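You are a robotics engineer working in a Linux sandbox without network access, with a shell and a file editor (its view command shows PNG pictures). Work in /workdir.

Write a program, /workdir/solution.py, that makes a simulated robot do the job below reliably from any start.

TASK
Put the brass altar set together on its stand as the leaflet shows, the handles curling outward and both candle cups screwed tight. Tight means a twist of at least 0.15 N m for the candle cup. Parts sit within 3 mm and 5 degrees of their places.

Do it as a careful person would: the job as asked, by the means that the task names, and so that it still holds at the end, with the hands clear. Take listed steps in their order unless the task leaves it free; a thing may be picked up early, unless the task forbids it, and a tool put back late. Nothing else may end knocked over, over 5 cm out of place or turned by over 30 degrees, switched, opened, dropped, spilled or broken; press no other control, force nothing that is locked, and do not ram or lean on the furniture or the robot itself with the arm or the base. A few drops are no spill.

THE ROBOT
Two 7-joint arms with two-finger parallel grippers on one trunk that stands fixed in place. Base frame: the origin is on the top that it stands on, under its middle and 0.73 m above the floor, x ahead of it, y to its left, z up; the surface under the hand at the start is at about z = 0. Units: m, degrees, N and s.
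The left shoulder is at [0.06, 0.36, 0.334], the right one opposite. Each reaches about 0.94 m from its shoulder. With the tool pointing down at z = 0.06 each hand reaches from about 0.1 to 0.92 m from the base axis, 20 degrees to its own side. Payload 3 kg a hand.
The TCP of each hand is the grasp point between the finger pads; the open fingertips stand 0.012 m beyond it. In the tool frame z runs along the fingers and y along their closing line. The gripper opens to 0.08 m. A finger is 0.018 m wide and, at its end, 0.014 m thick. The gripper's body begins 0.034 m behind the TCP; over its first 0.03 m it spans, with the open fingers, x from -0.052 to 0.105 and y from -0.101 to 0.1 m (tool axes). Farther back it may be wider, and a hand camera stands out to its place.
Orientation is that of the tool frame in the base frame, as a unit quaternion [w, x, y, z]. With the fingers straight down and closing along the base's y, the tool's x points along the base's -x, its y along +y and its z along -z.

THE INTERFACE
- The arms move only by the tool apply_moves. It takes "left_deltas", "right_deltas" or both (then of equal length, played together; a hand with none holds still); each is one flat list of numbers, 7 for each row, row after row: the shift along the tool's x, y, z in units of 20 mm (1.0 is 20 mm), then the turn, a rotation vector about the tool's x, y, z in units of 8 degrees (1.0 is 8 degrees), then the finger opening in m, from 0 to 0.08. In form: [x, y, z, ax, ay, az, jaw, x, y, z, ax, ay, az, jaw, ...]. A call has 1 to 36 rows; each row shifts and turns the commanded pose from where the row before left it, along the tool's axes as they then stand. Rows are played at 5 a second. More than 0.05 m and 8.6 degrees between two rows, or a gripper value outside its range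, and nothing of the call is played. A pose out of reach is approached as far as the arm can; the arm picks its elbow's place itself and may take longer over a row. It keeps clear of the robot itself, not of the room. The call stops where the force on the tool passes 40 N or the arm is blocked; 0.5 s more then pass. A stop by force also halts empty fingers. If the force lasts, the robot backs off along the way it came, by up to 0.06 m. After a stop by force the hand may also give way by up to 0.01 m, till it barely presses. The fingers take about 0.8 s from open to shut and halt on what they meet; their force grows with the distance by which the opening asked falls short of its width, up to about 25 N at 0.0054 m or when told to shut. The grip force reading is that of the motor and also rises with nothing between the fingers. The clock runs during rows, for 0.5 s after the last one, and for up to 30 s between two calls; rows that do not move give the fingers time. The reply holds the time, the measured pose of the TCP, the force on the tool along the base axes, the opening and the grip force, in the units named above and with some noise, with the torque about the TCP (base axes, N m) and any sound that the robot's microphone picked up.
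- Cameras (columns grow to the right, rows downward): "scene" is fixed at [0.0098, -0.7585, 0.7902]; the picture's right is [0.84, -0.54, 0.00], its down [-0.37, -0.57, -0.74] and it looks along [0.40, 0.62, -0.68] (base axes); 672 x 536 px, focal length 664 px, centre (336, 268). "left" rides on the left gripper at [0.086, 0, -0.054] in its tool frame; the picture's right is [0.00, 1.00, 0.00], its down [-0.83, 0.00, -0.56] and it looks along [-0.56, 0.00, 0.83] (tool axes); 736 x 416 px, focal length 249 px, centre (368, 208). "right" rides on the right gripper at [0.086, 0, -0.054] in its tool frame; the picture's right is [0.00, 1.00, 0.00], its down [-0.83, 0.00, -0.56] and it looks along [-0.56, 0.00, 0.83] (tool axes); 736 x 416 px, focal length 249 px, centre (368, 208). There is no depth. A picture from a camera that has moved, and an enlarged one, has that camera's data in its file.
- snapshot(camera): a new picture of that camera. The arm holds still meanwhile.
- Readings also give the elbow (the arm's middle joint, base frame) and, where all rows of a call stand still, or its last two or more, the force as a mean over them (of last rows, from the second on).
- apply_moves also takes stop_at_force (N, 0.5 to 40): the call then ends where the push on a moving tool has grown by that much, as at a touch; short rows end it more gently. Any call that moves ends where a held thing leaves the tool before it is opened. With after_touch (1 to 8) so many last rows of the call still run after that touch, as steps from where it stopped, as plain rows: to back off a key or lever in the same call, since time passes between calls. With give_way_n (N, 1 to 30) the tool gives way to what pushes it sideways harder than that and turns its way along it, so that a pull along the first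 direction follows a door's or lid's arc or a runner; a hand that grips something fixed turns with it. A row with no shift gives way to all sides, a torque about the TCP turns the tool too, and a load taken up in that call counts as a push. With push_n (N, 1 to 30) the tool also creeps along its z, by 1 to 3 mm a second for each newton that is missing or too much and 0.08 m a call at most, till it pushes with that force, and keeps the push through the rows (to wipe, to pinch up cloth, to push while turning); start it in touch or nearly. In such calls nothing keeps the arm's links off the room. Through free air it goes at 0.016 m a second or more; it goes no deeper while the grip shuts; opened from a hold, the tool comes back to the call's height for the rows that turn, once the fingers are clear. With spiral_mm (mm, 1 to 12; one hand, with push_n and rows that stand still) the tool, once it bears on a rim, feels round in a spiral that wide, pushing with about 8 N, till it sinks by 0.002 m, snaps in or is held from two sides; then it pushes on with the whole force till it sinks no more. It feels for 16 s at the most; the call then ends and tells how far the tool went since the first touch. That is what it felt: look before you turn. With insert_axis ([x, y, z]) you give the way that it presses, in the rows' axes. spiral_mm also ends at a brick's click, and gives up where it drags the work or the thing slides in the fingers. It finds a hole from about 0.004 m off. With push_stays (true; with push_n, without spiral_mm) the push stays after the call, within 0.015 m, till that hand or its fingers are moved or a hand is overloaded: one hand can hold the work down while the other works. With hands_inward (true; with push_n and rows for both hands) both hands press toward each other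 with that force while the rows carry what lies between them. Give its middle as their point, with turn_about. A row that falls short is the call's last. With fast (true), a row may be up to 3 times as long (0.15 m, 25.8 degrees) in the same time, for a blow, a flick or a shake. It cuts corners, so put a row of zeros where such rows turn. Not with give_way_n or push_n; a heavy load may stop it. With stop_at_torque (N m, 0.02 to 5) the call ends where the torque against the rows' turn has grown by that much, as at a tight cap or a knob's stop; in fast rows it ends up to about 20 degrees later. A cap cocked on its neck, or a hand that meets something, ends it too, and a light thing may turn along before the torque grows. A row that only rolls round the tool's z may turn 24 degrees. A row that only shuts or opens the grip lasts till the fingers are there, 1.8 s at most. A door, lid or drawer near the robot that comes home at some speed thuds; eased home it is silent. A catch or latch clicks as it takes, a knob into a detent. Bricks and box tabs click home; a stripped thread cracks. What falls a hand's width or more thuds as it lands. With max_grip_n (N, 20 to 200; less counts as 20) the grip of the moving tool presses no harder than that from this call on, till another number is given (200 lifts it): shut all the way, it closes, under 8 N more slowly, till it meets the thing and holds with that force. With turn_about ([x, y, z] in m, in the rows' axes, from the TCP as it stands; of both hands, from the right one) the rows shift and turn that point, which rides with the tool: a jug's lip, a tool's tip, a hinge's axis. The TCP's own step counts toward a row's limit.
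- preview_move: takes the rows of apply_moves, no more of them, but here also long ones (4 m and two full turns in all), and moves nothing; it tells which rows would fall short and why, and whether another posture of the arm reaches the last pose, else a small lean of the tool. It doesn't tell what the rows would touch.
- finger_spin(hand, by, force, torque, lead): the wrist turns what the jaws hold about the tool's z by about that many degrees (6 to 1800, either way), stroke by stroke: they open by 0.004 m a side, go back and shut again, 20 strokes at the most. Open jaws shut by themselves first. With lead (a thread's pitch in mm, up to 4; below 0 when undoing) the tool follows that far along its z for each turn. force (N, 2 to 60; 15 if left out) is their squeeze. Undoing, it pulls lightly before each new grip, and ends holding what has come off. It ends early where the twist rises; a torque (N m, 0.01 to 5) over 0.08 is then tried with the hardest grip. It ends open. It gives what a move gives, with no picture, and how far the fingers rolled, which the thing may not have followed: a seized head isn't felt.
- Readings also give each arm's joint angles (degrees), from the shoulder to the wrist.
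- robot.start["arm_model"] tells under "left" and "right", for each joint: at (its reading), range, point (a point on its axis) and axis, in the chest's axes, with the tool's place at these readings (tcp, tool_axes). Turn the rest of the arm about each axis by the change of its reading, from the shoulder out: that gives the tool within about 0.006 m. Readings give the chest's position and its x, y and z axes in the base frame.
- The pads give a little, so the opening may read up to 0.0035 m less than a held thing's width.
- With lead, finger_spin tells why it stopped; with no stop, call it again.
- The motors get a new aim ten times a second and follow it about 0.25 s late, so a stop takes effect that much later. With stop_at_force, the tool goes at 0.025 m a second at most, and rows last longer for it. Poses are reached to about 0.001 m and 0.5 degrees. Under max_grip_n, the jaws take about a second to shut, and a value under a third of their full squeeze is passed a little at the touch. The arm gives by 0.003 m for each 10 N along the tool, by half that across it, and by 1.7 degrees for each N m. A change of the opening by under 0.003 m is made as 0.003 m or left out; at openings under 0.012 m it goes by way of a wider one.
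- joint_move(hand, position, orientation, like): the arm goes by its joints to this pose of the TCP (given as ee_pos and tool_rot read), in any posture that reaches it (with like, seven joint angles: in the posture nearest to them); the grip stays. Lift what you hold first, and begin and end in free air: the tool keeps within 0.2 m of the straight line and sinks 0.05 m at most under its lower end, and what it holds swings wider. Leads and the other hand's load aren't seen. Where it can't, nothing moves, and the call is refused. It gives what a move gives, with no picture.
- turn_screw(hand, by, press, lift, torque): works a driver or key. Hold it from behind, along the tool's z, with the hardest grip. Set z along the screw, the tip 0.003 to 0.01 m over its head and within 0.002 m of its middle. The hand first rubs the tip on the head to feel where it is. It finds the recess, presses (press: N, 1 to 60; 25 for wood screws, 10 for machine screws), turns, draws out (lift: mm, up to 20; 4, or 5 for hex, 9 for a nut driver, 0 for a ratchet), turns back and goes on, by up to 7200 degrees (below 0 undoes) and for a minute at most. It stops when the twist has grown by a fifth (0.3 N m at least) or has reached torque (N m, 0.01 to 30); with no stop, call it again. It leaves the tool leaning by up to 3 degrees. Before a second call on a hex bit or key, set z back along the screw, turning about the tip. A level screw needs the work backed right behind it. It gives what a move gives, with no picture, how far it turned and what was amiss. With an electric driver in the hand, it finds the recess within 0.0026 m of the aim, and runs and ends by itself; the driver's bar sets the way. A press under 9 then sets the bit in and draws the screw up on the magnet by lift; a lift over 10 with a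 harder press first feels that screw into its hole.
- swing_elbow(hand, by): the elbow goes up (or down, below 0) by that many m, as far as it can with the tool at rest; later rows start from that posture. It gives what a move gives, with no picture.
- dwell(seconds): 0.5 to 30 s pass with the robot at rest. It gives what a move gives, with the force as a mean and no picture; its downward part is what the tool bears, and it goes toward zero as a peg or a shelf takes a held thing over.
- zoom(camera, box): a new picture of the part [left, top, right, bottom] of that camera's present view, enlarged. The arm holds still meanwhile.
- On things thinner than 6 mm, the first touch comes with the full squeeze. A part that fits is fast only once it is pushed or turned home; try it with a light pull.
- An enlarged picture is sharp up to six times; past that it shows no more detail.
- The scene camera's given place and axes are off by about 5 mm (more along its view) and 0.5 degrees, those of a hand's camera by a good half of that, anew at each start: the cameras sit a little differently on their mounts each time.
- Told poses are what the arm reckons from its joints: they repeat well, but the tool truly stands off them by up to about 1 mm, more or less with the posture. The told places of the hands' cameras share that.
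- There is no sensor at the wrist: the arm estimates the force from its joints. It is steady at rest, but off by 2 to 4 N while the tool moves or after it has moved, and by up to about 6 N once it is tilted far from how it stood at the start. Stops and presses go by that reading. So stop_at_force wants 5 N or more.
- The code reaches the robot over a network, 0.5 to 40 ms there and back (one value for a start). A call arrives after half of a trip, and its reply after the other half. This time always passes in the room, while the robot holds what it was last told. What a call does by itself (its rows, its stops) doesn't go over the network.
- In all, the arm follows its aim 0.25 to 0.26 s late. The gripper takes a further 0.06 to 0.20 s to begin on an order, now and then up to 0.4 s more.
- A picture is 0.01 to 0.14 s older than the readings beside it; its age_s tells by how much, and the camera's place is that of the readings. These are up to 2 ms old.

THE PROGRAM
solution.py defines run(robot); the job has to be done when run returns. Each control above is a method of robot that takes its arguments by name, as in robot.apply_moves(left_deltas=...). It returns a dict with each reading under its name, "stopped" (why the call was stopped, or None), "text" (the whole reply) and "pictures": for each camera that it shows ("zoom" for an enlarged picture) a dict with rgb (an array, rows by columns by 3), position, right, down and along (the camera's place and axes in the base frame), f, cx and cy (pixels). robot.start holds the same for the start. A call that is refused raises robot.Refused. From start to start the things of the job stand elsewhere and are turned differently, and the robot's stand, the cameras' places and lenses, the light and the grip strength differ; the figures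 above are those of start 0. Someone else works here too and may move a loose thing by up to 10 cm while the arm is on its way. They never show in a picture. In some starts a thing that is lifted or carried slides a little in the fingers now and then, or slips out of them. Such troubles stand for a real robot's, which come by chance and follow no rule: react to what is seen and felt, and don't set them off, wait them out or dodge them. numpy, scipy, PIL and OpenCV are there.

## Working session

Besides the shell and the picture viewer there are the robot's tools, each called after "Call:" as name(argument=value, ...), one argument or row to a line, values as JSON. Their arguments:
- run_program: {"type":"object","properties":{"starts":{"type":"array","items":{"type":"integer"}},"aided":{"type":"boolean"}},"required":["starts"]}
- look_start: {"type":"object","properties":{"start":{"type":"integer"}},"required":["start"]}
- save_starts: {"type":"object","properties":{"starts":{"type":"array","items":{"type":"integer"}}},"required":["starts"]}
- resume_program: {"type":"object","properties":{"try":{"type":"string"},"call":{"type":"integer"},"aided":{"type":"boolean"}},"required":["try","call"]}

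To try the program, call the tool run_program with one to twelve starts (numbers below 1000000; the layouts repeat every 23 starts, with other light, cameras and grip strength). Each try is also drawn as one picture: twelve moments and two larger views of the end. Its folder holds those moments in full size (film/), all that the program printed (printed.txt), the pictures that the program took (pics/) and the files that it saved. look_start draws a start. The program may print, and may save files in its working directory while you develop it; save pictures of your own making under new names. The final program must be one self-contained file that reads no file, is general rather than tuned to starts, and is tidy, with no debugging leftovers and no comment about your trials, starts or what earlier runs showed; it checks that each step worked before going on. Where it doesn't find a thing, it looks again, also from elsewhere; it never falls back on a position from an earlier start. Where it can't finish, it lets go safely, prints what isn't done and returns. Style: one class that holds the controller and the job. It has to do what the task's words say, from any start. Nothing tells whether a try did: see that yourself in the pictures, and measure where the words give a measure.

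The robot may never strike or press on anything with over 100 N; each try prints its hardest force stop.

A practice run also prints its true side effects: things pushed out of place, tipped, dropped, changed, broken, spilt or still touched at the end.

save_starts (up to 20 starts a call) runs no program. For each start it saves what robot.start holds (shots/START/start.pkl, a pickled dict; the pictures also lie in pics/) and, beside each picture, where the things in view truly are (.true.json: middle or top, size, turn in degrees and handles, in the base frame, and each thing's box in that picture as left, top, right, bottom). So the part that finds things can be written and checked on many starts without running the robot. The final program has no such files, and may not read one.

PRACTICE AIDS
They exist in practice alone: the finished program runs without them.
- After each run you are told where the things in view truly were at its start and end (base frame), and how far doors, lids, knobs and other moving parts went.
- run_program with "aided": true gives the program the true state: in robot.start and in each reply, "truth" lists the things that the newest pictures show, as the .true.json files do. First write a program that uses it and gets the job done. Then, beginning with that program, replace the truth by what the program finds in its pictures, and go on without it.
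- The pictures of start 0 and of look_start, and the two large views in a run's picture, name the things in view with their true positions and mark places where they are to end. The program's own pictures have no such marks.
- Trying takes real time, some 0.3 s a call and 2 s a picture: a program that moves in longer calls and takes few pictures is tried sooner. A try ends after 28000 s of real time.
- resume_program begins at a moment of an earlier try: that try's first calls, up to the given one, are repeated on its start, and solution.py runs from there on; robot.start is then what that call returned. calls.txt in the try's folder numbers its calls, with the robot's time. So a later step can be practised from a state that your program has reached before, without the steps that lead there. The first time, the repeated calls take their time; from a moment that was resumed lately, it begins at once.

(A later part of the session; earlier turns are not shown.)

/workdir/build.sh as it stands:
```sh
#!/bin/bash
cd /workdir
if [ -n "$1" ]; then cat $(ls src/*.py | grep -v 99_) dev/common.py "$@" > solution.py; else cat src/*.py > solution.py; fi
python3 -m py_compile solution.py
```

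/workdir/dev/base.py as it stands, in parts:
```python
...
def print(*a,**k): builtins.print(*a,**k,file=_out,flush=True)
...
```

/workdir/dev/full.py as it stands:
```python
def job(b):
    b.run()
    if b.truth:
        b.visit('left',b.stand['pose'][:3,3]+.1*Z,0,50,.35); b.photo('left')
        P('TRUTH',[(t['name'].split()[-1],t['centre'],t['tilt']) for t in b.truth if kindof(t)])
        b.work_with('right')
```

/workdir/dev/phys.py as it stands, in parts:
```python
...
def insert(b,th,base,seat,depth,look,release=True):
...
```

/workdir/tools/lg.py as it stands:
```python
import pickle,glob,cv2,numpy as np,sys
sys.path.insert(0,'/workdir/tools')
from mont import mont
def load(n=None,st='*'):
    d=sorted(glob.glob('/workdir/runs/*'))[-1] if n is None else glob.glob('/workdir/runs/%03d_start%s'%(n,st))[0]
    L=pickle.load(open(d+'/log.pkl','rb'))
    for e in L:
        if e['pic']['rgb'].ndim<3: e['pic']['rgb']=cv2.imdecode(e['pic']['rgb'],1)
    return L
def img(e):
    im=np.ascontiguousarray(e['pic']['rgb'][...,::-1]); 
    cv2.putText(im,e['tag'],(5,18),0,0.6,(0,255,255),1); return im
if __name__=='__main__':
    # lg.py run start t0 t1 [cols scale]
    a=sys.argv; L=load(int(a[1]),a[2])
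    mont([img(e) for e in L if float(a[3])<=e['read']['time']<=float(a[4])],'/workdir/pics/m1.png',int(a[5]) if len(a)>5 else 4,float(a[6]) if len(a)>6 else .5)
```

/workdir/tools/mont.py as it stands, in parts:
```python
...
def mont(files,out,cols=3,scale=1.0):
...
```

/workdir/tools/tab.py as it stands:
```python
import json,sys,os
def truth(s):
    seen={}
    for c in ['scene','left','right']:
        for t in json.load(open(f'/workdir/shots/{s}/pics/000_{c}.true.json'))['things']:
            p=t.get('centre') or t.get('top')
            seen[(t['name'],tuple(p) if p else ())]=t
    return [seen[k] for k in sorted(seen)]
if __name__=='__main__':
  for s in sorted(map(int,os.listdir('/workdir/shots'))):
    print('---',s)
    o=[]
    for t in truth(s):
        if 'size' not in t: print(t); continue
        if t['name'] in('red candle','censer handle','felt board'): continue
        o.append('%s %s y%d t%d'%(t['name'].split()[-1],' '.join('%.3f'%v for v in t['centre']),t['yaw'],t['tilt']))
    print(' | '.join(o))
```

```bash
cd /workdir; cat tools/mont.py; cat > tools/pm.py <<'E'
import sys,glob,cv2,os
sys.path.insert(0,'/workdir/tools')
from mont import mont
a=sys.argv
d=glob.glob('/workdir/runs/%03d_start%s'%(int(a[1]),a[2]))[0]
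ims=[]
for f in sorted(glob.glob(d+'/pics/*.png'),key=lambda f:int(os.path.basename(f).split('_')[0])):
    n=int(os.path.basename(f).split('_')[0])
    if int(a[3])<=n<=int(a[4]) and (len(a)<8 or a[7] in f):
        im=cv2.imread(f); cv2.putText(im,os.path.basename(f),(5,28),0,1,(0,255,255),2); ims.append(im)
print(len(ims))
mont(ims,'/workdir/pics/m1.png',int(a[5]) if len(a)>5 else 4,float(a[6]) if len(a)>6 else .5)
E
python3 tools/pm.py 37 105 540 760 6 0.4 zoom
```

```text
import sys,cv2,numpy as np
def mont(files,out,cols=3,scale=1.0):
    ims=[cv2.imread(f) if isinstance(f,str) else f for f in files]
    ims=[cv2.resize(i,None,fx=scale,fy=scale,interpolation=cv2.INTER_AREA if scale<1 else cv2.INTER_CUBIC) for i in ims]
    h=max(i.shape[0] for i in ims);w=max(i.shape[1] for i in ims)
    rows=(len(ims)+cols-1)//cols
    M=np.zeros((rows*h,cols*w,3),np.uint8)
    for k,i in enumerate(ims):
        M[k//cols*h:k//cols*h+i.shape[0],k%cols*w:k%cols*w+i.shape[1]]=i
    cv2.imwrite(out,M)
if __name__=='__main__':
    mont(sys.argv[4:],sys.argv[1],int(sys.argv[2]),float(sys.argv[3]))
37
```

View /workdir/pics/m1.png

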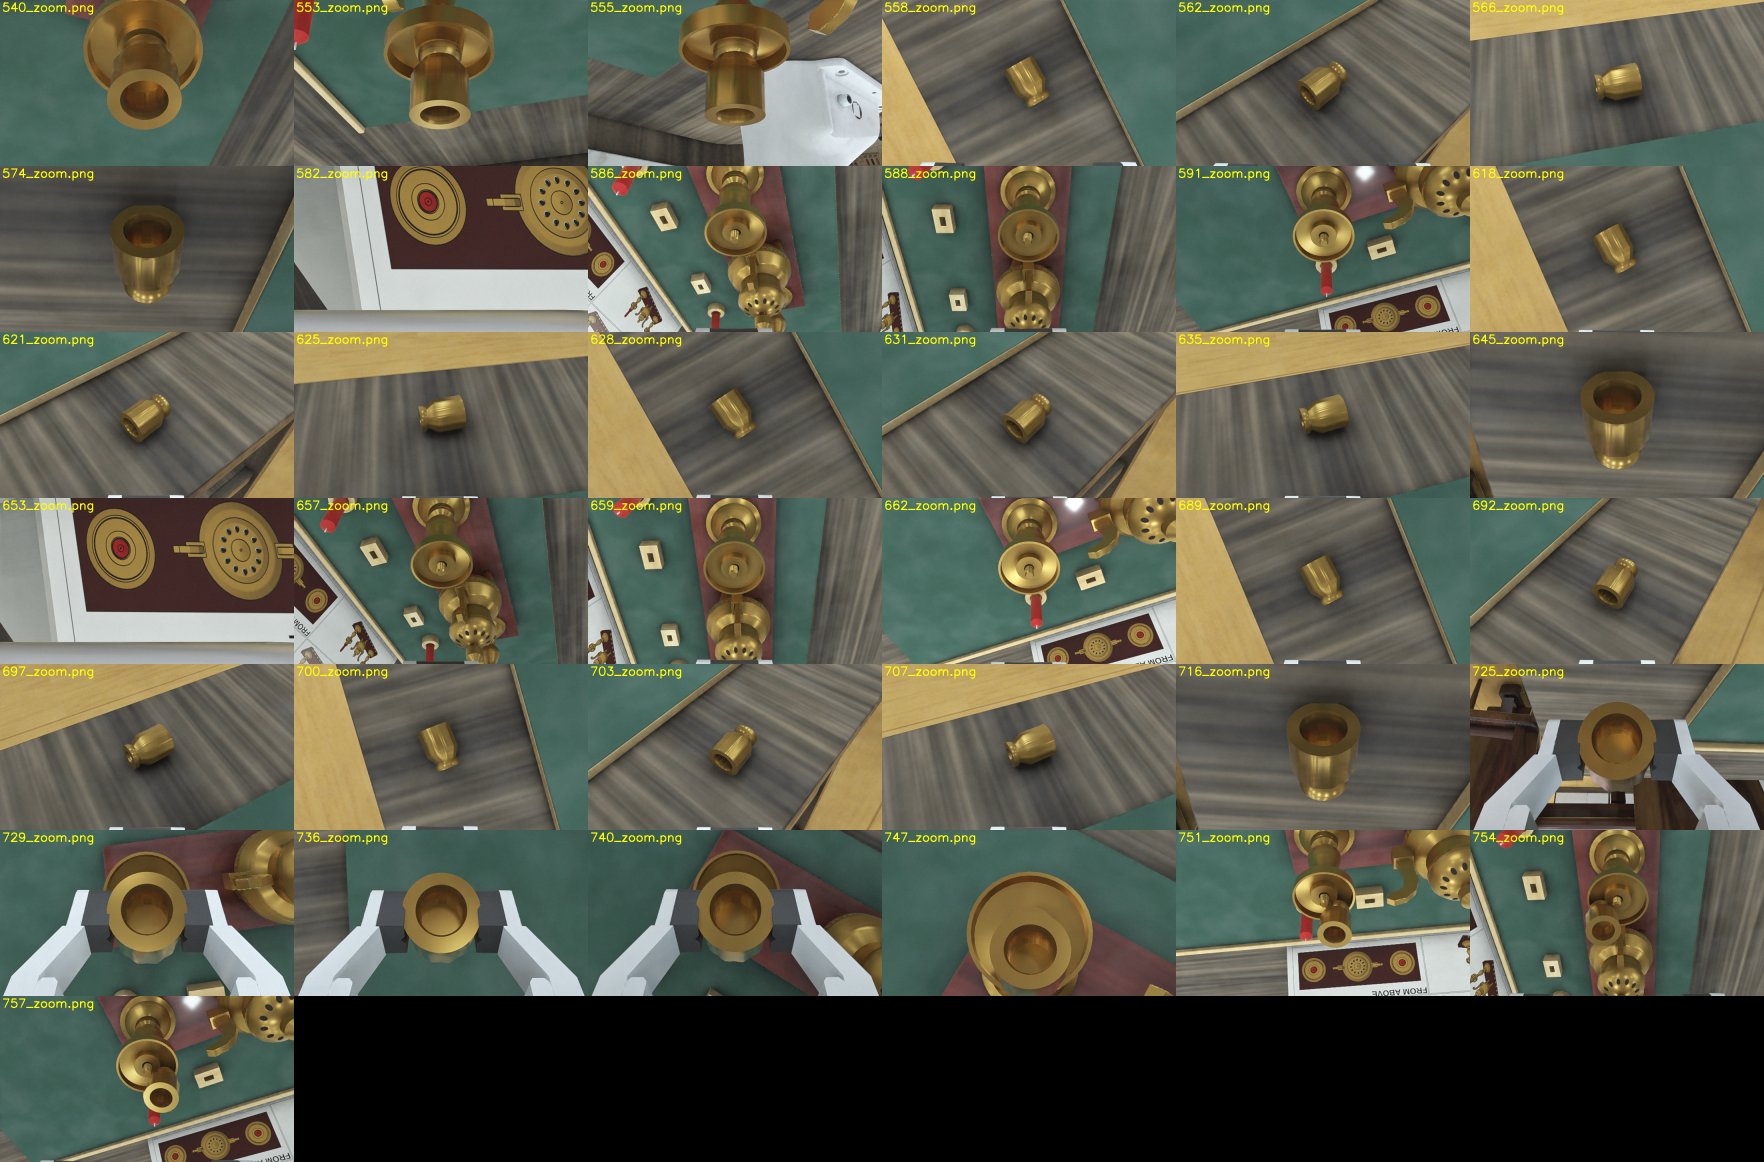

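```bash
cd /workdir; python3 tools/pm.py 37 105 716 747 3 0.8; python3 - <<'E'
import json,glob
import numpy as np
for n in (574,575,645,646,716,717,725,729,736,740,747):
    f=glob.glob('runs/037_start105/pics/%03d_*.json'%n)[0]
    j=json.load(open(f)); print(n,j['position'],j['along'],j['f'],j['cx'],j['cy'])
E
grep -n "cup" src/20_shapes.py | head -20
```

```text
7
574 [0.2674, -0.4998, 0.1148] [0.7582, 0.0364, -0.651] 958.4 366.1 204.1
575 [0.2674, -0.4998, 0.1148] [0.7582, 0.0364, -0.651] 248.8 368.0 208.0
645 [0.2568, -0.5261, 0.1148] [0.7575, 0.0666, -0.6494] 963.9 368.0 202.2
646 [0.2568, -0.5261, 0.1149] [0.7575, 0.0666, -0.6494] 248.8 368.0 208.0
716 [0.2543, -0.5281, 0.1138] [0.7582, 0.0748, -0.6477] 958.4 366.1 200.3
717 [0.2543, -0.5281, 0.1138] [0.7582, 0.0748, -0.6477] 248.8 368.0 208.0
725 [0.2728, -0.5256, 0.1074] [0.7602, 0.0756, -0.6453] 623.6 369.3 -35.1
729 [0.3246, -0.1248, 0.3145] [-0.2259, 0.0294, -0.9738] 638.1 369.3 -27.9
736 [0.3951, -0.342, 0.2635] [-0.2349, 0.0253, -0.9717] 640.3 370.6 -27.5
740 [0.3248, -0.1336, 0.3145] [-0.188, -0.1121, -0.9758] 640.3 370.6 -30.0
747 [0.3698, -0.1077, 0.3282] [-0.1941, -0.1165, -0.974] 1056.2 365.9 242.0
40:    "cup": [(11, 0), (11, 2.9), (9, 6), (14.25, 14.1), (14.25, 36.1)],
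47:ROUND = ("lid", "stem", "pan", "cup", "candle")
89:PARTS = {"censer": 1, "handle": 2, "lid": 1, "stem": 2, "pan": 2, "cup": 2, "candle": 2}
96:                 "cup": (0, 90, 180), "candle": (0, 70, 90), "handle": (0, 90), "stand": (0,)}
98:LAYING_TILTS = {"censer": (0, 109), "lid": (0, 115), "stem": (0, 90), "pan": (0,), "cup": (0, 90, 110), "candle": (90,),
139:    "cup": ("stand", 0.1385, 0.0075, ("stand", "pan", "stem")),
140:    "candle": ("stand", 0.151, 0.019, ("cup", "pan")),
169:    "cup": [((0, 0, 26), 0, 28.5, 4, FINE, CUP_TILTS, 0), ((0, 0, 26), 0, 28.5, 8, FINE, CUP_TILTS, SPARE),
```

View /workdir/pics/m1.png

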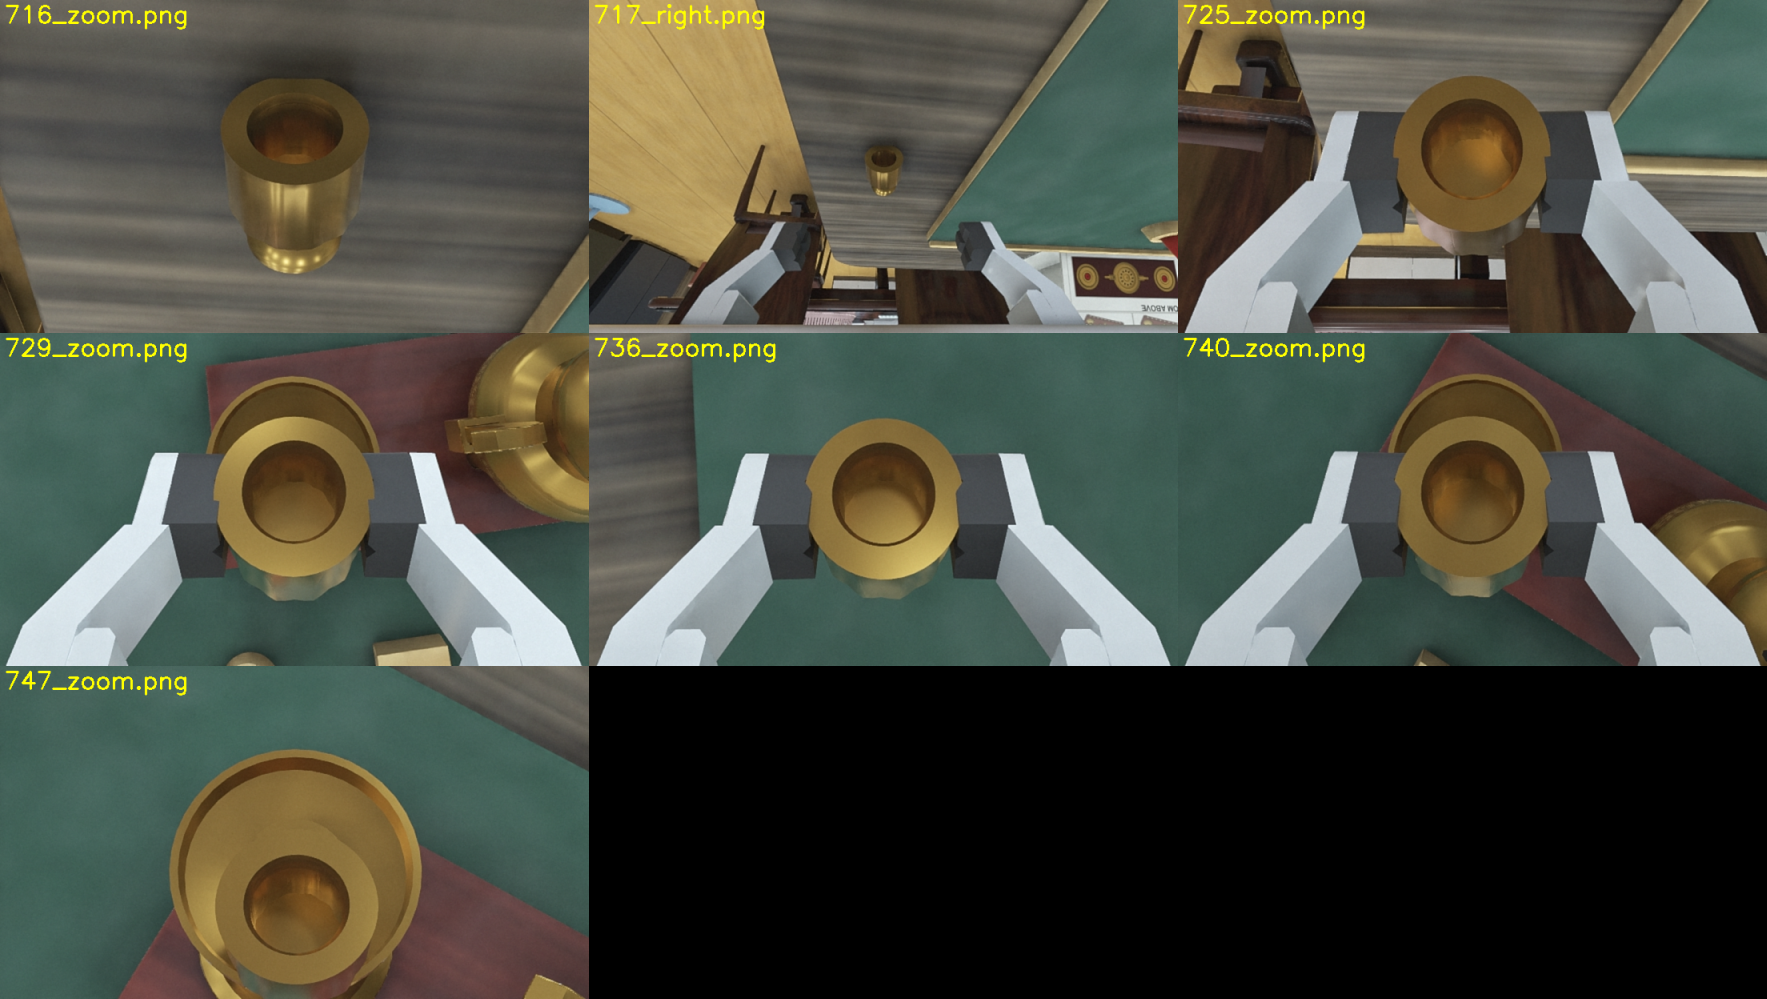

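```bash
cd /workdir; ./build.sh dev/full.py; wc -l solution.py
```

```text
1906 solution.py
```

Call:
run_program(
  starts=[105],
  aided=true,
)

```text
start 105: the program ran to its end; ended at 1159 s after 780 calls; force stops 0; side effects: none; picture: runs/038_start105/film.png
truly, at the start (base frame, m): brass censer middle [0.373, 0.369, 0.064], turned 143.0 degrees; censer handle middle [0.45, 0.076, 0.049], turned 90.0 degrees; censer handle middle [0.45, -0.087, 0.049], turned -90.0 degrees; censer lid middle [0.317, -0.382, 0.04], turned 97.0 degrees; candlestick stem middle [0.347, 0.252, 0.045], turned 38.0 degrees; drip pan middle [0.245, 0.271, 0.021], turned 51.0 degrees; red candle middle [0.45, 0.155, 0.05], turned -90.0 degrees; candlestick stem middle [0.471, -0.312, 0.045], turned 48.0 degrees; drip pan middle [0.393, -0.326, 0.021], turned -7.0 degrees; red candle middle [0.45, -0.165, 0.05], turned -90.0 degrees; candle cup middle [0.486, 0.418, 0.026], turned -135.0 degrees; candle cup middle [0.39, -0.492, 0.014], turned 93.0 degrees; altar set leaflet middle [0.64, -0.005, 0.133], turned -90.0 degrees; rosewood stand middle [0.335, -0.005, 0.085], turned -90.0 degrees; felt board middle [0.375, -0.005, 0.014], turned -90.0 degrees
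truly, at the end (base frame, m): brass censer middle [0.335, -0.004, 0.081], turned -90.0 degrees; censer handle middle [0.334, 0.048, 0.13], turned 91.0 degrees; censer handle middle [0.335, -0.057, 0.13], turned -90.0 degrees; censer lid middle [0.334, -0.005, 0.152], turned 160.0 degrees; candlestick stem middle [0.334, 0.117, 0.097], turned 23.0 degrees; drip pan middle [0.334, 0.117, 0.139], turned 7.0 degrees; red candle middle [0.45, 0.155, 0.05], turned -90.0 degrees; candlestick stem middle [0.335, -0.128, 0.097], turned 52.0 degrees; drip pan middle [0.335, -0.127, 0.139], turned 8.0 degrees; red candle middle [0.45, -0.165, 0.05], turned -90.0 degrees; candle cup middle [0.359, 0.06, 0.05], turned 25.0 degrees; candle cup middle [0.334, 0.117, 0.164], turned 156.0 degrees
truly, parts that move: herb spinner crank turns from 0 (shut) to 360 (open) degrees: -0 at the start, -0 to -0 on the way, -0 at the end
Not done: right cup, left candle, right candle
```

```bash
cd /workdir; cp final_v1.py solution.py; grep -n "=======" runs/038_start105/out.txt; awk '/======= cup -1/{f=1} f' runs/038_start105/out.txt | cut -c1-210 | head -120
```

```text
15:[121 153] ======= censer 0
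29:[205 235] ======= handle 1
46:[254 300] ======= handle -1
63:[308 362] ======= lid 0
81:[372 430] ======= stem 1
96:[416 480] ======= stem -1
111:[469 539] ======= pan 1
126:[521 597] ======= pan -1
141:[577 655] ======= cup 1
191:[1008 1147] ======= cup -1
[1008 1147] ======= cup -1
[1008 1147] measure cup 0.00 0 [0. 0. 0.] 0.0
[1018 1156] measure cup 0.00 90 [ 0.    -0.001 -0.   ] 0.0
[1018 1157] askew? 0.00 90 [ 0.003  0.002 -0.   ] lean 0.0 fill 0.00
[1018 1157] not there cup
[1044 1180] spot [0.359 0.062 0.046] cup 0.41 0.84 2 cup73 648/0.41/0.94 cup88 629/0.43/0.92 cup90 621/0.44/0.92
[1059 1192] inspect cup [0.361 0.061 0.051] 3 cup 0.84 0.91 [0.367 0.043 0.05 ] lean 90.3 cup90 1051/0.84/0.92 cup90 1053/0.83/0.92 cup90 1052/0.82/0.92
[1070 1203] inspect cup [0.36  0.059 0.05 ] 3 cup 0.75 0.91 [0.368 0.043 0.05 ] lean 89.4 cup89 1080/0.75/0.93 cup90 1081/0.75/0.93 cup89 1080/0.75/0.93
[1113 1272] inspect cup [0.36 0.06 0.05] 3 cup 0.82 0.90 [0.368 0.043 0.049] lean 90.6 cup91 1023/0.82/0.92 cup91 1023/0.80/0.92 cup91 1024/0.80/0.92
TRUTH [('censer', [0.335, -0.004, 0.081], 0), ('handle', [0.334, 0.048, 0.13], 0), ('handle', [0.335, -0.057, 0.13], 0), ('lid', [0.334, -0.005, 0.152], 0), ('stem', [0.334, 0.117, 0.097], 0), ('pan', [0.334, 0
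```

```bash
cd /workdir; sed -n 141,190p runs/038_start105/out.txt | cut -c1-230; sed -n 160,200p src/20_shapes.py
```

```text
[577 655] ======= cup 1
[589 666] inspect cup [0.486 0.417 0.026] 3 cup 0.96 0.95 [0.476 0.402 0.025] lean 89.7 cup90 1217/0.96/1.00 cup90 1217/0.96/1.00 cup90 1218/0.96/1.00
[589 669] plan cup 2 1 2.8 2.8
[596 673] approach cup left 75 open 0.0385 cost 1.4
[597 674] measure cup 0.86 163 [0.603 0.402 0.242] 0.3
[603 679] at grip None [ 0.018  0.154 -0.104]
[606 683] lifted left [0.494 0.422 0.09 ] F [0.6, -0.6, -1.4] w 0.0265 q [ -17   13    6  142   23   35 -167] 
[606 684] in hand cup 1.00 94 foot [ 7.472  0.139 16.903] [ 0.039 30.824  0.092] w 0.0265
[606 684] carry 0.5
[614 694] in hand cup 1.00 44 foot [ 0.116 -0.001  0.183] [ 0. -0.  0.] w 0.0265
[614 694] measure stand 0.00 0 [0. 0. 0.] 0.0
[614 694] measure pan 1.00 115 [-0.289 -0.584  0.149] 0.0
[618 699] pressed [ 1.3 -0.4 -4.8] miss [ 0.3 -0.6  0.9] left [0.343 0.116 0.178] F [-0.5, -0.8, 2.4] w 0.0265 q [ 30   9   3 132  17  81  15] stopped in row 8 (left hand): the force on the tool changed by as much as was asked; th
[621 703] measure cup 0.00 0 [0. 0. 0.] 0.0
[630 710] measure cup 0.07 84 [ 0.117 -0.033  0.043] 0.0
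[630 710] askew? 0.43 102 [ 3.901 -0.517  9.825] lean 5.0 fill 0.53
[630 710] not there cup
[630 711] measure cup 0.00 41 [ 0.009  0.005 -0.005] 0.0
[638 719] measure cup 0.05 102 [-0.048  0.154 -0.026] 0.0
[638 719] askew? 0.36 159 [ 3.185 -0.066  3.518] lean 9.8 fill 0.75
[638 719] not there cup
[837 893] inspect cup [ 0.391 -0.495  0.014] 3 cup 0.94 0.91 [ 0.408 -0.492  0.013] lean 90.3 cup90 1167/0.94/1.00 cup90 1167/0.94/1.00 cup90 1167/0.94/1.00
[837 895] plan cup 2 1 3.7 3.7
[848 903] approach cup right 60 open 0.0465 cost 2.6
[849 904] measure cup 0.66 155 [-0.158  0.083  0.022] 0.1
[854 908] at grip None [-0.664 -0.324  0.076]
[858 912] lifted right [ 0.38  -0.494  0.076] F [0.0, 0.9, -0.5] w 0.0267 q [ -10    6  -10  158  136   17 -156] 
[858 913] in hand cup 1.00 87 foot [ 0.379 -0.118 -0.406] [-0.001  0.009 -0.003] w 0.0267
[858 913] carry 1.0
[866 927] in hand cup 1.00 37 foot [-0.118 -0.032 -0.108] [-0.001  0.002 -0.001] w 0.0262
[866 927] measure stand 0.00 0 [0. 0. 0.] 0.0
[866 927] measure pan 0.40 86 [1.977 0.679 0.091] 0.0
[866 927] measure stem 0.00 0 [0. 0. 0.] 0.0
[879 951] measure stand 0.99 117 [1.299 0.153 0.198] 0.2
[879 951] looked True 3
[879 951] carry 0.5
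[882 958] in hand cup 1.00 38 foot [0.002 0.01  0.015] [ 0. -0.  0.] w 0.0262
[882 958] measure stand 0.00 0 [0. 0. 0.] 0.0
[882 958] measure pan 1.00 83 [-0.357 -0.05   0.008] 0.0
[887 967] pressed [1.  0.1 2.4] miss [ 0.2 -0.4  0.3] right [0.34  0.117 0.18 ] F [1.2, -1.7, -1.0] w 0.0262 q [ 42  40   6  88  31 101  32] stopped in row 7 (right hand): the force on the tool changed by as much as was asked; the
[890 971] measure cup 1.00 57 [ 0.139 -0.315  0.031] 0.0
[901 981] measure cup 0.83 227 [ 0.248  0.03  -0.515] 0.1
[901 981] askew? 0.82 228 [ 0.079 -0.419 -0.524] lean 1.5 fill 0.82
[901 981] seat cup 1 [ 0.257  0.06  -0.515] lean 0.1
[906 984] approach cup right 0 open 0.0465 cost 0.0
[907 985] measure cup 1.00 69 [-0.03  -0.286  0.046] 0.0
[913 989] at grip None [-0.549 -0.419 -0.182]
[978 1107] spun 1050.0  fingers rolled: 1050.0 strokes: 7 right [0.336 0.117 0.177] F [-0.5, 0.0, -0.3] w 0.0416 q [ 51  13   9 127  -2  40 107] 
[1001 1142] spun 55.0  fingers rolled: 55.0 strokes: 2 stopped: the twist at the wrist rose to the torque asked for right [0.335 0.118 0.177] F [-1.1, -0.1, -0.7] w 0.04 q [ 28  15  32 126 -12  41 -64] the twist at the wrist rose 
[1008 1147] measure cup 0.66 186 [-0.377  0.583 -1.731] 0.3
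            ((0, 0, 11), 0, 56, 4, ALL_ROUND, SIDEWAYS, SPARE)],
    "stem": [((0, 0, 62), 0, 24, 4, ALL_ROUND, (0, 15, 30), 0), ((0, 0, 26), 0, 33, 4, FINE, SIDEWAYS, 0.5),
             ((0, 0, 26), 0, 33, 8, FINE, SIDEWAYS, SPARE), ((0, 0, 62), 0, 24, 7, FINE, SIDEWAYS[:4], SPARE + 1),
             ((0, 0, 3), 0, 28, 7, FINE, SIDEWAYS[3:], SPARE + 1),
             *(((0, 0, 33), 90, 66, depth, FINER, (90,), SPARE + depth / 8) for depth in (4, 9, 14))],
    "pan": [((0, 0, 13), 0, 56, 4, ALL_ROUND, (0, 10, 20, 30, 45, 60, 75, 90), 0),
            ((0, 0, 14), 0, 56, 7, ALL_ROUND, (10, 20, 30, 45, 60), SPARE),
            ((0, 0, 11), 0, 56, 7, ALL_ROUND, (150, 160, 170, 180), SPARE),
            ((0, 0, 8), 0, 56, 7, ALL_ROUND, (135, 150, 160), SPARE + 1)],
    "cup": [((0, 0, 26), 0, 28.5, 4, FINE, CUP_TILTS, 0), ((0, 0, 26), 0, 28.5, 8, FINE, CUP_TILTS, SPARE),
            ((0, 0, 18), 0, 28.5, 6, FINE, CUP_TILTS[4:], SPARE), ((0, 0, 33), 0, 28.5, 6, FINE, SIDEWAYS[:5], SPARE),
            ((0, 0, 2), 0, 23, 7, FINE, CUP_TILTS[7:], SPARE + 1),
            *(((0, 0, 18), 90, 36, depth, FINER, (90,), SPARE + depth / 8) for depth in (4, 9, 14))],
    "candle": [((0, 0, 54), 0, 16, 3, ALL_ROUND, (0, 15, 30), 0), ((0, 0, 48), 0, 16, 7, FINE, SIDEWAYS[:4], 0.3),
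               *(((0, 0, z), 0, 16, 8, FINE, SIDEWAYS[1:6], SPARE) for z in (9, 22, 35, 58, 68))],
    "handle": [((0, -1.5, 45), 0, 6, 3, (90, 270), (0, 15, 30, 45, 60, 90), 0),
               ((0, -1.5, 45), 0, 6, 7, (90, 270), (30, *SIDEWAYS[:4]), SPARE),
               ((0, -0.6, 47), 17, 11, 6, (0, 180), (60, 75), SPARE),
               ((0, -3, 40.4), 17, 11, 14.5, (0, 180), (60,), SPARE),
               ((0, -3.4, 39), 17, 11, 17, (0, 180), (45,), SPARE),
               ((0, -1.3, 51.5), 44, 11, 14.5, (0, 180), (60,), SPARE + 1),
               ((0, -2.3, 50.5), 44, 11, 17, (0, 180), (45,), SPARE + 1),
               *(((0, y, z), slant, width, depth, (0, 180), tilts, SPARE + 1) for y, z, slant, width in HANDLE_WAISTS
                 for depth, tilts in ((11, (90,)), (13, (70, 110)), (15.5, (55, 125))))],
}


def build_grips(kind):
    """Tool poses in the part's frame with their widths, costs, styles and ranks; a style's differ only in heading."""
    rows = []
    for number, (point, slant, width, depth, angles, tilts, cost) in enumerate(HOLDS[kind]):
        balls = hand_balls(width / 1000 + 0.01)
        for tilt in sorted({*tilts, *(-tilt for tilt in tilts)}):
            for angle in angles:
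                turned = turn(Z, angle) @ turn(X, -slant) if kind in ROUND else turn(X, -slant) @ turn(Z, angle)
                tool = shift(np.divide(point, 1000)) @ turned @ turn(Y, tilt) @ DOWN @ shift(0, 0, -depth / 1000)
                if (outside(kind, carry(tool, balls[:, :3])) - balls[:, 3]).min() > -0.001:
                    rows.append((tool, width / 1000, cost + min(abs(tilt), 90) / 60, 1000 * number + tilt, cost))
    return dict(zip(("tools", "widths", "costs", "styles", "ranks"), map(np.array, zip(*rows))))
```

```bash
cd /workdir; cat tools/off.py; cat src/40_see.py
```

```text
import sys,pickle,types,os,glob,time
sys.path.insert(0,'/workdir/tools')
from tab import truth
os.chdir('/tmp')
src=''.join(open(f).read() for f in sorted(glob.glob('/workdir/src/*.py')) if '99_' not in f)+open('/workdir/dev/common.py').read()
open('/tmp/offsrc.py','w').write(src)
exec(compile(src,'/tmp/offsrc.py','exec'))
def P(*a,**k): print(*a,**k)
def offline(s):
    d=pickle.load(open(f'/workdir/shots/{s%23}/start.pkl','rb')); d['truth']=[t for t in truth(s%23) if 'size' in t]
    return Dev(types.SimpleNamespace(start=d))
from lg import load
from mont import mont
def mkview(b,e):
    b.state=e['read']; b.tag=e['tag']; return b.view_of(e['cam'],e['pic'])
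def overlay(b,view,th,size=0.06,px=240):
    uv,d=b.project(view,b.middle(th)); k=px/(2*size*view['f']/d)
    M=np.array([[k,0,px/2-k*uv[0]],[0,k,px/2-k*uv[1]]])
    im=np.ascontiguousarray(view['rgb'][...,::-1]).clip(0,255).astype(np.uint8)
    if 'blind' in view: im[view['blind']>0]//=2
    im=cv2.warpAffine(im,M,(px,px),flags=cv2.INTER_CUBIC)
    v=b.prepare([view],th)[0]; p,n=b.outline(v,th['kind'],th['pose'])
    if len(p)<3: return im
    uv,d=b.project(v,carry(th['pose'],p)); o,c=b.edges(v,th['kind'],uv,n,3)
    for a,nn,oo,cc in zip(uv,n,o,c):
        f=lambda q:((M[:,:2]@q+M[:,2])*8).round().astype(int).tolist()
        cv2.circle(im,f(a),8,(255,255,0) if cc>.3 else (0,0,255),-1,cv2.LINE_AA,3)
        if cc>.3: cv2.line(im,f(a),f(a+nn*oo),(255,0,255),1,cv2.LINE_AA,3)
    return im
def replay(run,start,t):
    """Dev object in the state it had at robot time t, and the run's pictures"""
    b=offline(start); L=load(run,start)
    S=pickle.load(open(glob.glob('/workdir/runs/%03d_start%d'%(run,start))[0]+'/snaps.pkl','rb'))
    vars(b).update(pickle.loads([x for x in S if x[0]<=t][-1][1]))
    for th in b.things: th.setdefault('doubtful',False)
    b.state=[e for e in L if e['read']['time']<=t+.6][-1]['read']
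    return b,L
def between(b,L,t0,t1):
    st=b.state; V=[mkview(b,e) for e in L if t0<=e['read']['time']<=t1]; b.state=st; return V

    # ------------------------------------------------------------ seeing

    def view_of(self, hand, picture):
        """A picture with its camera's pose, its colour measures and the balls of the robot that may hide things."""
        told = shift(picture["position"])
        told[:3, :3] = Rotation.from_matrix(np.c_[picture["right"], picture["down"], picture["along"]]).as_matrix()
        tool = told @ inverse(MOUNT)
        self.offsets[hand].append(tool[:3, 3] - self.state[hand + "_ee_pos"])
        tool[:3, 3] -= np.median(self.offsets[hand], 0)
        rgb = cv2.GaussianBlur(picture["rgb"].astype(np.float32), (0, 0), 0.7)
        logs = np.log(rgb + 6)
        balls = []
        for arm in HANDS:
            own = hand_balls(self.width(arm))
            centres, radii, _ = self.arm_balls(arm, self.joints(arm))
            own[:, :3] = carry(self.tool(arm), own[:, :3])
            balls += [own[:FINGER_BALLS]] if arm == hand else [own]
            balls += [np.c_[centres[0], radii + 0.015][:8 if arm == hand else None]]
        return dict(hand=hand, tool=tool, pose=tool @ self.mount[hand], f=picture["f"], balls=np.concatenate(balls),
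                    centre=np.array([picture["cx"], picture["cy"]]) - 0.5, rgb=rgb, yellow=logs[..., 1] - logs[..., 2],
                    red=0.6 * (logs[..., 0] - logs[..., 1]), gold=(rgb[..., 1] - rgb[..., 2]) / 75)

    @staticmethod
    def project(view, points):
        """The pixels and the depths of points."""
        local = (points - view["pose"][:3, 3]) @ view["pose"][:3, :3]
        depth = np.maximum(local[..., 2], 0.01)
        return np.clip(view["f"] * local[..., :2] / depth[..., None] + view["centre"], -2e4, 2e4), depth

    @staticmethod
    def sample(image, pixels, outside=0.0):
        pixels = pixels.astype(np.float32)
        return cv2.remap(image, pixels[..., 0], pixels[..., 1], cv2.INTER_LINEAR, borderValue=(outside,) * 3)

    def paint(self, view, kind, pose, mask=None):
        """Adds a part's silhouette to a mask."""
        mask = np.zeros(view["red"].shape, np.uint8) if mask is None else mask
        for piece in SHAPES[kind]:
            pixels, depth = self.project(view, carry(pose, piece))
            if depth.min() > 0.01:
                cv2.fillConvexPoly(mask, cv2.convexHull(np.round(pixels * 8).astype(np.int32)), 255, shift=3)
        return mask

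    def cover(self, view, others, depth):
        """The mask of what a view can't tell about a part at some depth: other parts, and the robot in front."""
        mask = np.zeros(view["red"].shape, np.uint8)
        for other in others:
            if other["kind"] not in SCENERY and not other["doubtful"]:
                self.paint(view, other["kind"], view["tool"] @ other["grip"] if other["hand"] else other["pose"], mask)
        mask[max(0, int(self.project(view, carry(view["tool"], BODY_EDGE))[0][0, 1])):] = 255
        pixels, depths = self.project(view, view["balls"][:, :3])
        for pixel, distance, radius in zip(pixels, depths, view["balls"][:, 3]):
            if radius + 0.01 < distance < depth + radius + 0.02:
                size = view["f"] * (radius + 0.0015) / distance
                cv2.circle(mask, np.round(pixel).astype(int).tolist(), int(size), 255, -1)
        return mask

    def prepare(self, views, thing):
        """Views with what hides a thing in them; for a held thing they stand in the tool frame."""
        prepared = []
        for view in views:
            frame = inverse(view["tool"]) if thing["hand"] else np.eye(4)
            place = view["tool"][:3, 3] if thing["hand"] else self.middle(thing)
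            others = [other for other in self.others(thing) if not thing["hand"] or other["kind"] not in WOODEN]
            hidden = self.cover(view, others, self.project(view, place)[1])
            prepared.append(dict(view, hidden=hidden, pose=frame @ view["pose"]))
        return prepared

    def outline(self, view, kind, pose):
        """Points of a part (in its own frame) on its visible outline, and the outline's normals in the picture."""
        points, normals = [], []
        spacing = max(2.5, 0.0008 * view["f"] / self.project(view, pose[:3, 3])[1])
        for piece in SHAPES[kind]:
            pixels = self.project(view, carry(pose, piece))[0]
            hull = cv2.convexHull(pixels.astype(np.float32), returnPoints=False)[:, 0]
            after = np.roll(hull, -1)
            edges = pixels[after] - pixels[hull]
            lengths = np.linalg.norm(edges, axis=1) + 1e-9
            ends = np.cumsum(lengths)
            marks = np.arange(spacing / 2, min(ends[-1], 6000), spacing)
            i = np.searchsorted(ends, marks)
            rest = ((ends[i] - marks) / lengths[i])[:, None]
            points.append(piece[hull[i]] * rest + piece[after[i]] * (1 - rest))
            normals.append(edges[i, ::-1] * (1, -1) / lengths[i, None])
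        points, normals = np.concatenate(points), np.concatenate(normals)
        if not len(points):
            return points, normals
        across = self.project(view, carry(pose, points))[0][:, None] + normals[:, None] * np.array([[-3], [2], [4]])
        keep = self.sample(view["hidden"], across, 255).max(1) < 64
        keep &= self.sample(self.paint(view, kind, pose), across[:, 1:]).max(1) < 128
        return points[keep], normals[keep]

    def edges(self, view, kind, pixels, normals, reach):
        """How far along each normal the part's colour ends, in pixels, and how clear that edge is (0 to 1)."""
        stride = max(1.0, reach / 8)
        marks = np.arange(-11, 12) * stride
        tint = self.sample(view[{"candle": "red", "stand": "gold"}.get(kind, "yellow")],
                           pixels[:, None] + normals[:, None] * marks[:, None], np.nan)
        tint = np.clip(tint, 0.15, 0.75)
        drop = np.nan_to_num(ndimage.correlate1d(tint, np.array([1, 1, 1, 0, -1, -1, -1]) / 3, axis=1)[:, 3:-3])
        marks = marks[3:-3]
        best = (drop * np.exp(-0.5 * (marks / (1.5 * reach)) ** 2)).argmax(1)
        clear = np.clip(drop[np.arange(len(best)), best] / 0.12 - 0.6, 0, 1)
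        offsets = marks[best]
        if stride == 1:
            near = offsets[:, None] + np.arange(-3.5, 4, 0.5)
            colours = self.sample(view["rgb"], pixels[:, None] + normals[:, None] * near[..., None])
            change = colours[:, :-2] - colours[:, 2:]
            change = np.maximum((change * (colours[:, 1] - colours[:, -2])[:, None]).sum(2), 0)
            weights = np.maximum(change - 0.5 * change.max(1, keepdims=True), 0) + 1e-9
            offsets = (weights * near[:, 1:-1]).sum(1) / weights.sum(1)
        return offsets, clear

    def residuals(self, view, kind, pose, pivot, width):
        """For each outline point: how it answers to a step of the part and of the camera, its distance from the
        edge that is found within some width, how clear that edge is, and how exact it can be."""
        points, normals = self.outline(view, kind, pose)
        if len(points) < 3:
            return np.zeros((0, 15))
        points = carry(pose, points)
        pixels, depth = self.project(view, points)
        pixel_size = depth / view["f"]
        offsets, clear = self.edges(view, kind, pixels, normals, max(3, width / pixel_size.mean()))
        local = np.c_[normals, -(normals * (pixels - view["centre"])).sum(1) / view["f"]]
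        push = local @ view["pose"][:3, :3].T
        swing = np.cross(local, carry(inverse(view["pose"]), points))
        return np.c_[push, np.cross(points - pivot, push), -local, swing,
                     offsets * pixel_size, clear, np.maximum(0.0002, 0.6 * pixel_size)]

    def fit(self, kind, pose, views, doubt, pivot=None, reach=0.005, calibrate=False):
        """Moves a part till its outline lies on the edges in prepared views.

        The doubt is the spread of its pose along (m) and about (degrees) the axes, about a pivot. Each of several
        views may stand a little off its told place. The result has the pose, the match (the share of the outline
        that lies on an edge), the count of outline points and, when calibrating, the step of the camera's mount.
        """
        views = [dict(view) for view in views]
        pivot = carry(pose, SOLIDS[kind]["middle"][None])[0] if pivot is None else np.array(pivot, float)
        prior = np.diag(np.r_[doubt[:3], np.radians(doubt[3:]), [0.004] * 3 + [0.01] * 3 if calibrate else [1e-7] * 6,
                              [3e-4 if len(views) > 1 else 1e-7] * (3 * len(views))] ** -2.0)
        total = np.zeros(len(prior))
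        for width in (*np.geomspace(reach, 0.0008, 6), 0.0008):
            found = [self.residuals(view, kind, pose, pivot, width) for view in views]
            counts = [len(part) for part in found]
            if sum(counts) < 10:
                return dict(pose=pose, match=0.0, count=0, mount=np.eye(4))
            found, owners = np.concatenate(found), np.repeat(np.eye(len(views)), counts, 0)
            rows = np.c_[found[:, :12], -(owners[:, :, None] * found[:, None, :3]).reshape(len(found), -1)]
            errors, clear, scales = found[:, 12:].T
            step = np.zeros(len(prior))
            for slack in (1.0, 0.5, 0.3, 0.25, 0.25):
                misses = (errors - rows @ step) / np.maximum(scales, slack * width)
                weights = clear / (1 + misses ** 2) ** 2 / (4 * scales + width / 2) ** 2
                step = np.linalg.solve(prior + rows.T @ (rows * weights[:, None]),
                                       rows.T @ (weights * errors) - prior @ total)
            total += step
            pose = about(pivot, nudge(step)) @ pose
            pivot = pivot + step[:3]
            for view, offset in zip(views, step[12:].reshape(-1, 3)):
                view["pose"] = shift(offset) @ view["pose"] @ nudge(step[6:12])
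        good = (clear > 0.3) & (np.abs(errors - rows @ step) < 0.0002 + 1.5 * scales)
        return dict(pose=pose, match=good.mean(), count=len(good), mount=nudge(total[6:12]))

    def photo(self, hand, points=None, margin=0.015):
        """A view from the hand's camera, enlarged to take in some points with a margin around them."""
        full = self.robot.start["pictures"][hand]
        size = np.array(full["rgb"].shape[1::-1])
        zoom = 1.0
        if points is not None:
            pixels, depth = self.project(dict(pose=self.tool(hand) @ self.mount[hand], f=full["f"], centre=size / 2),
                                         np.array(points))
            border = full["f"] * margin / depth[:, None]
            low, high = np.clip((pixels - border).min(0), 0, size), np.clip((pixels + border).max(0), 0, size)
            zoom = min(5.5, (size / (high - low + 1)).min())
        if zoom < 1.1:
            return self.view_of(hand, self.call("snapshot", camera=hand)["pictures"][hand])
        half = size / zoom / 2
        middle = np.clip((low + high) / 2, half, size - half)
        box = np.r_[middle - half, middle + half].round().astype(int).tolist()
        return self.view_of(hand, self.call("zoom", camera=hand, box=box)["pictures"]["zoom"])

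    @staticmethod
    def aim(point, bearing, dip, distance, roll=0):
        """The tool pose that makes its camera look at a point along a bearing, dipping below the level."""
        camera = shift(point) @ turn(Z, bearing + 90) @ turn(X, 90 + dip) @ shift(0, 0, -distance) @ turn(Z, roll)
        return camera @ inverse(MOUNT)
```

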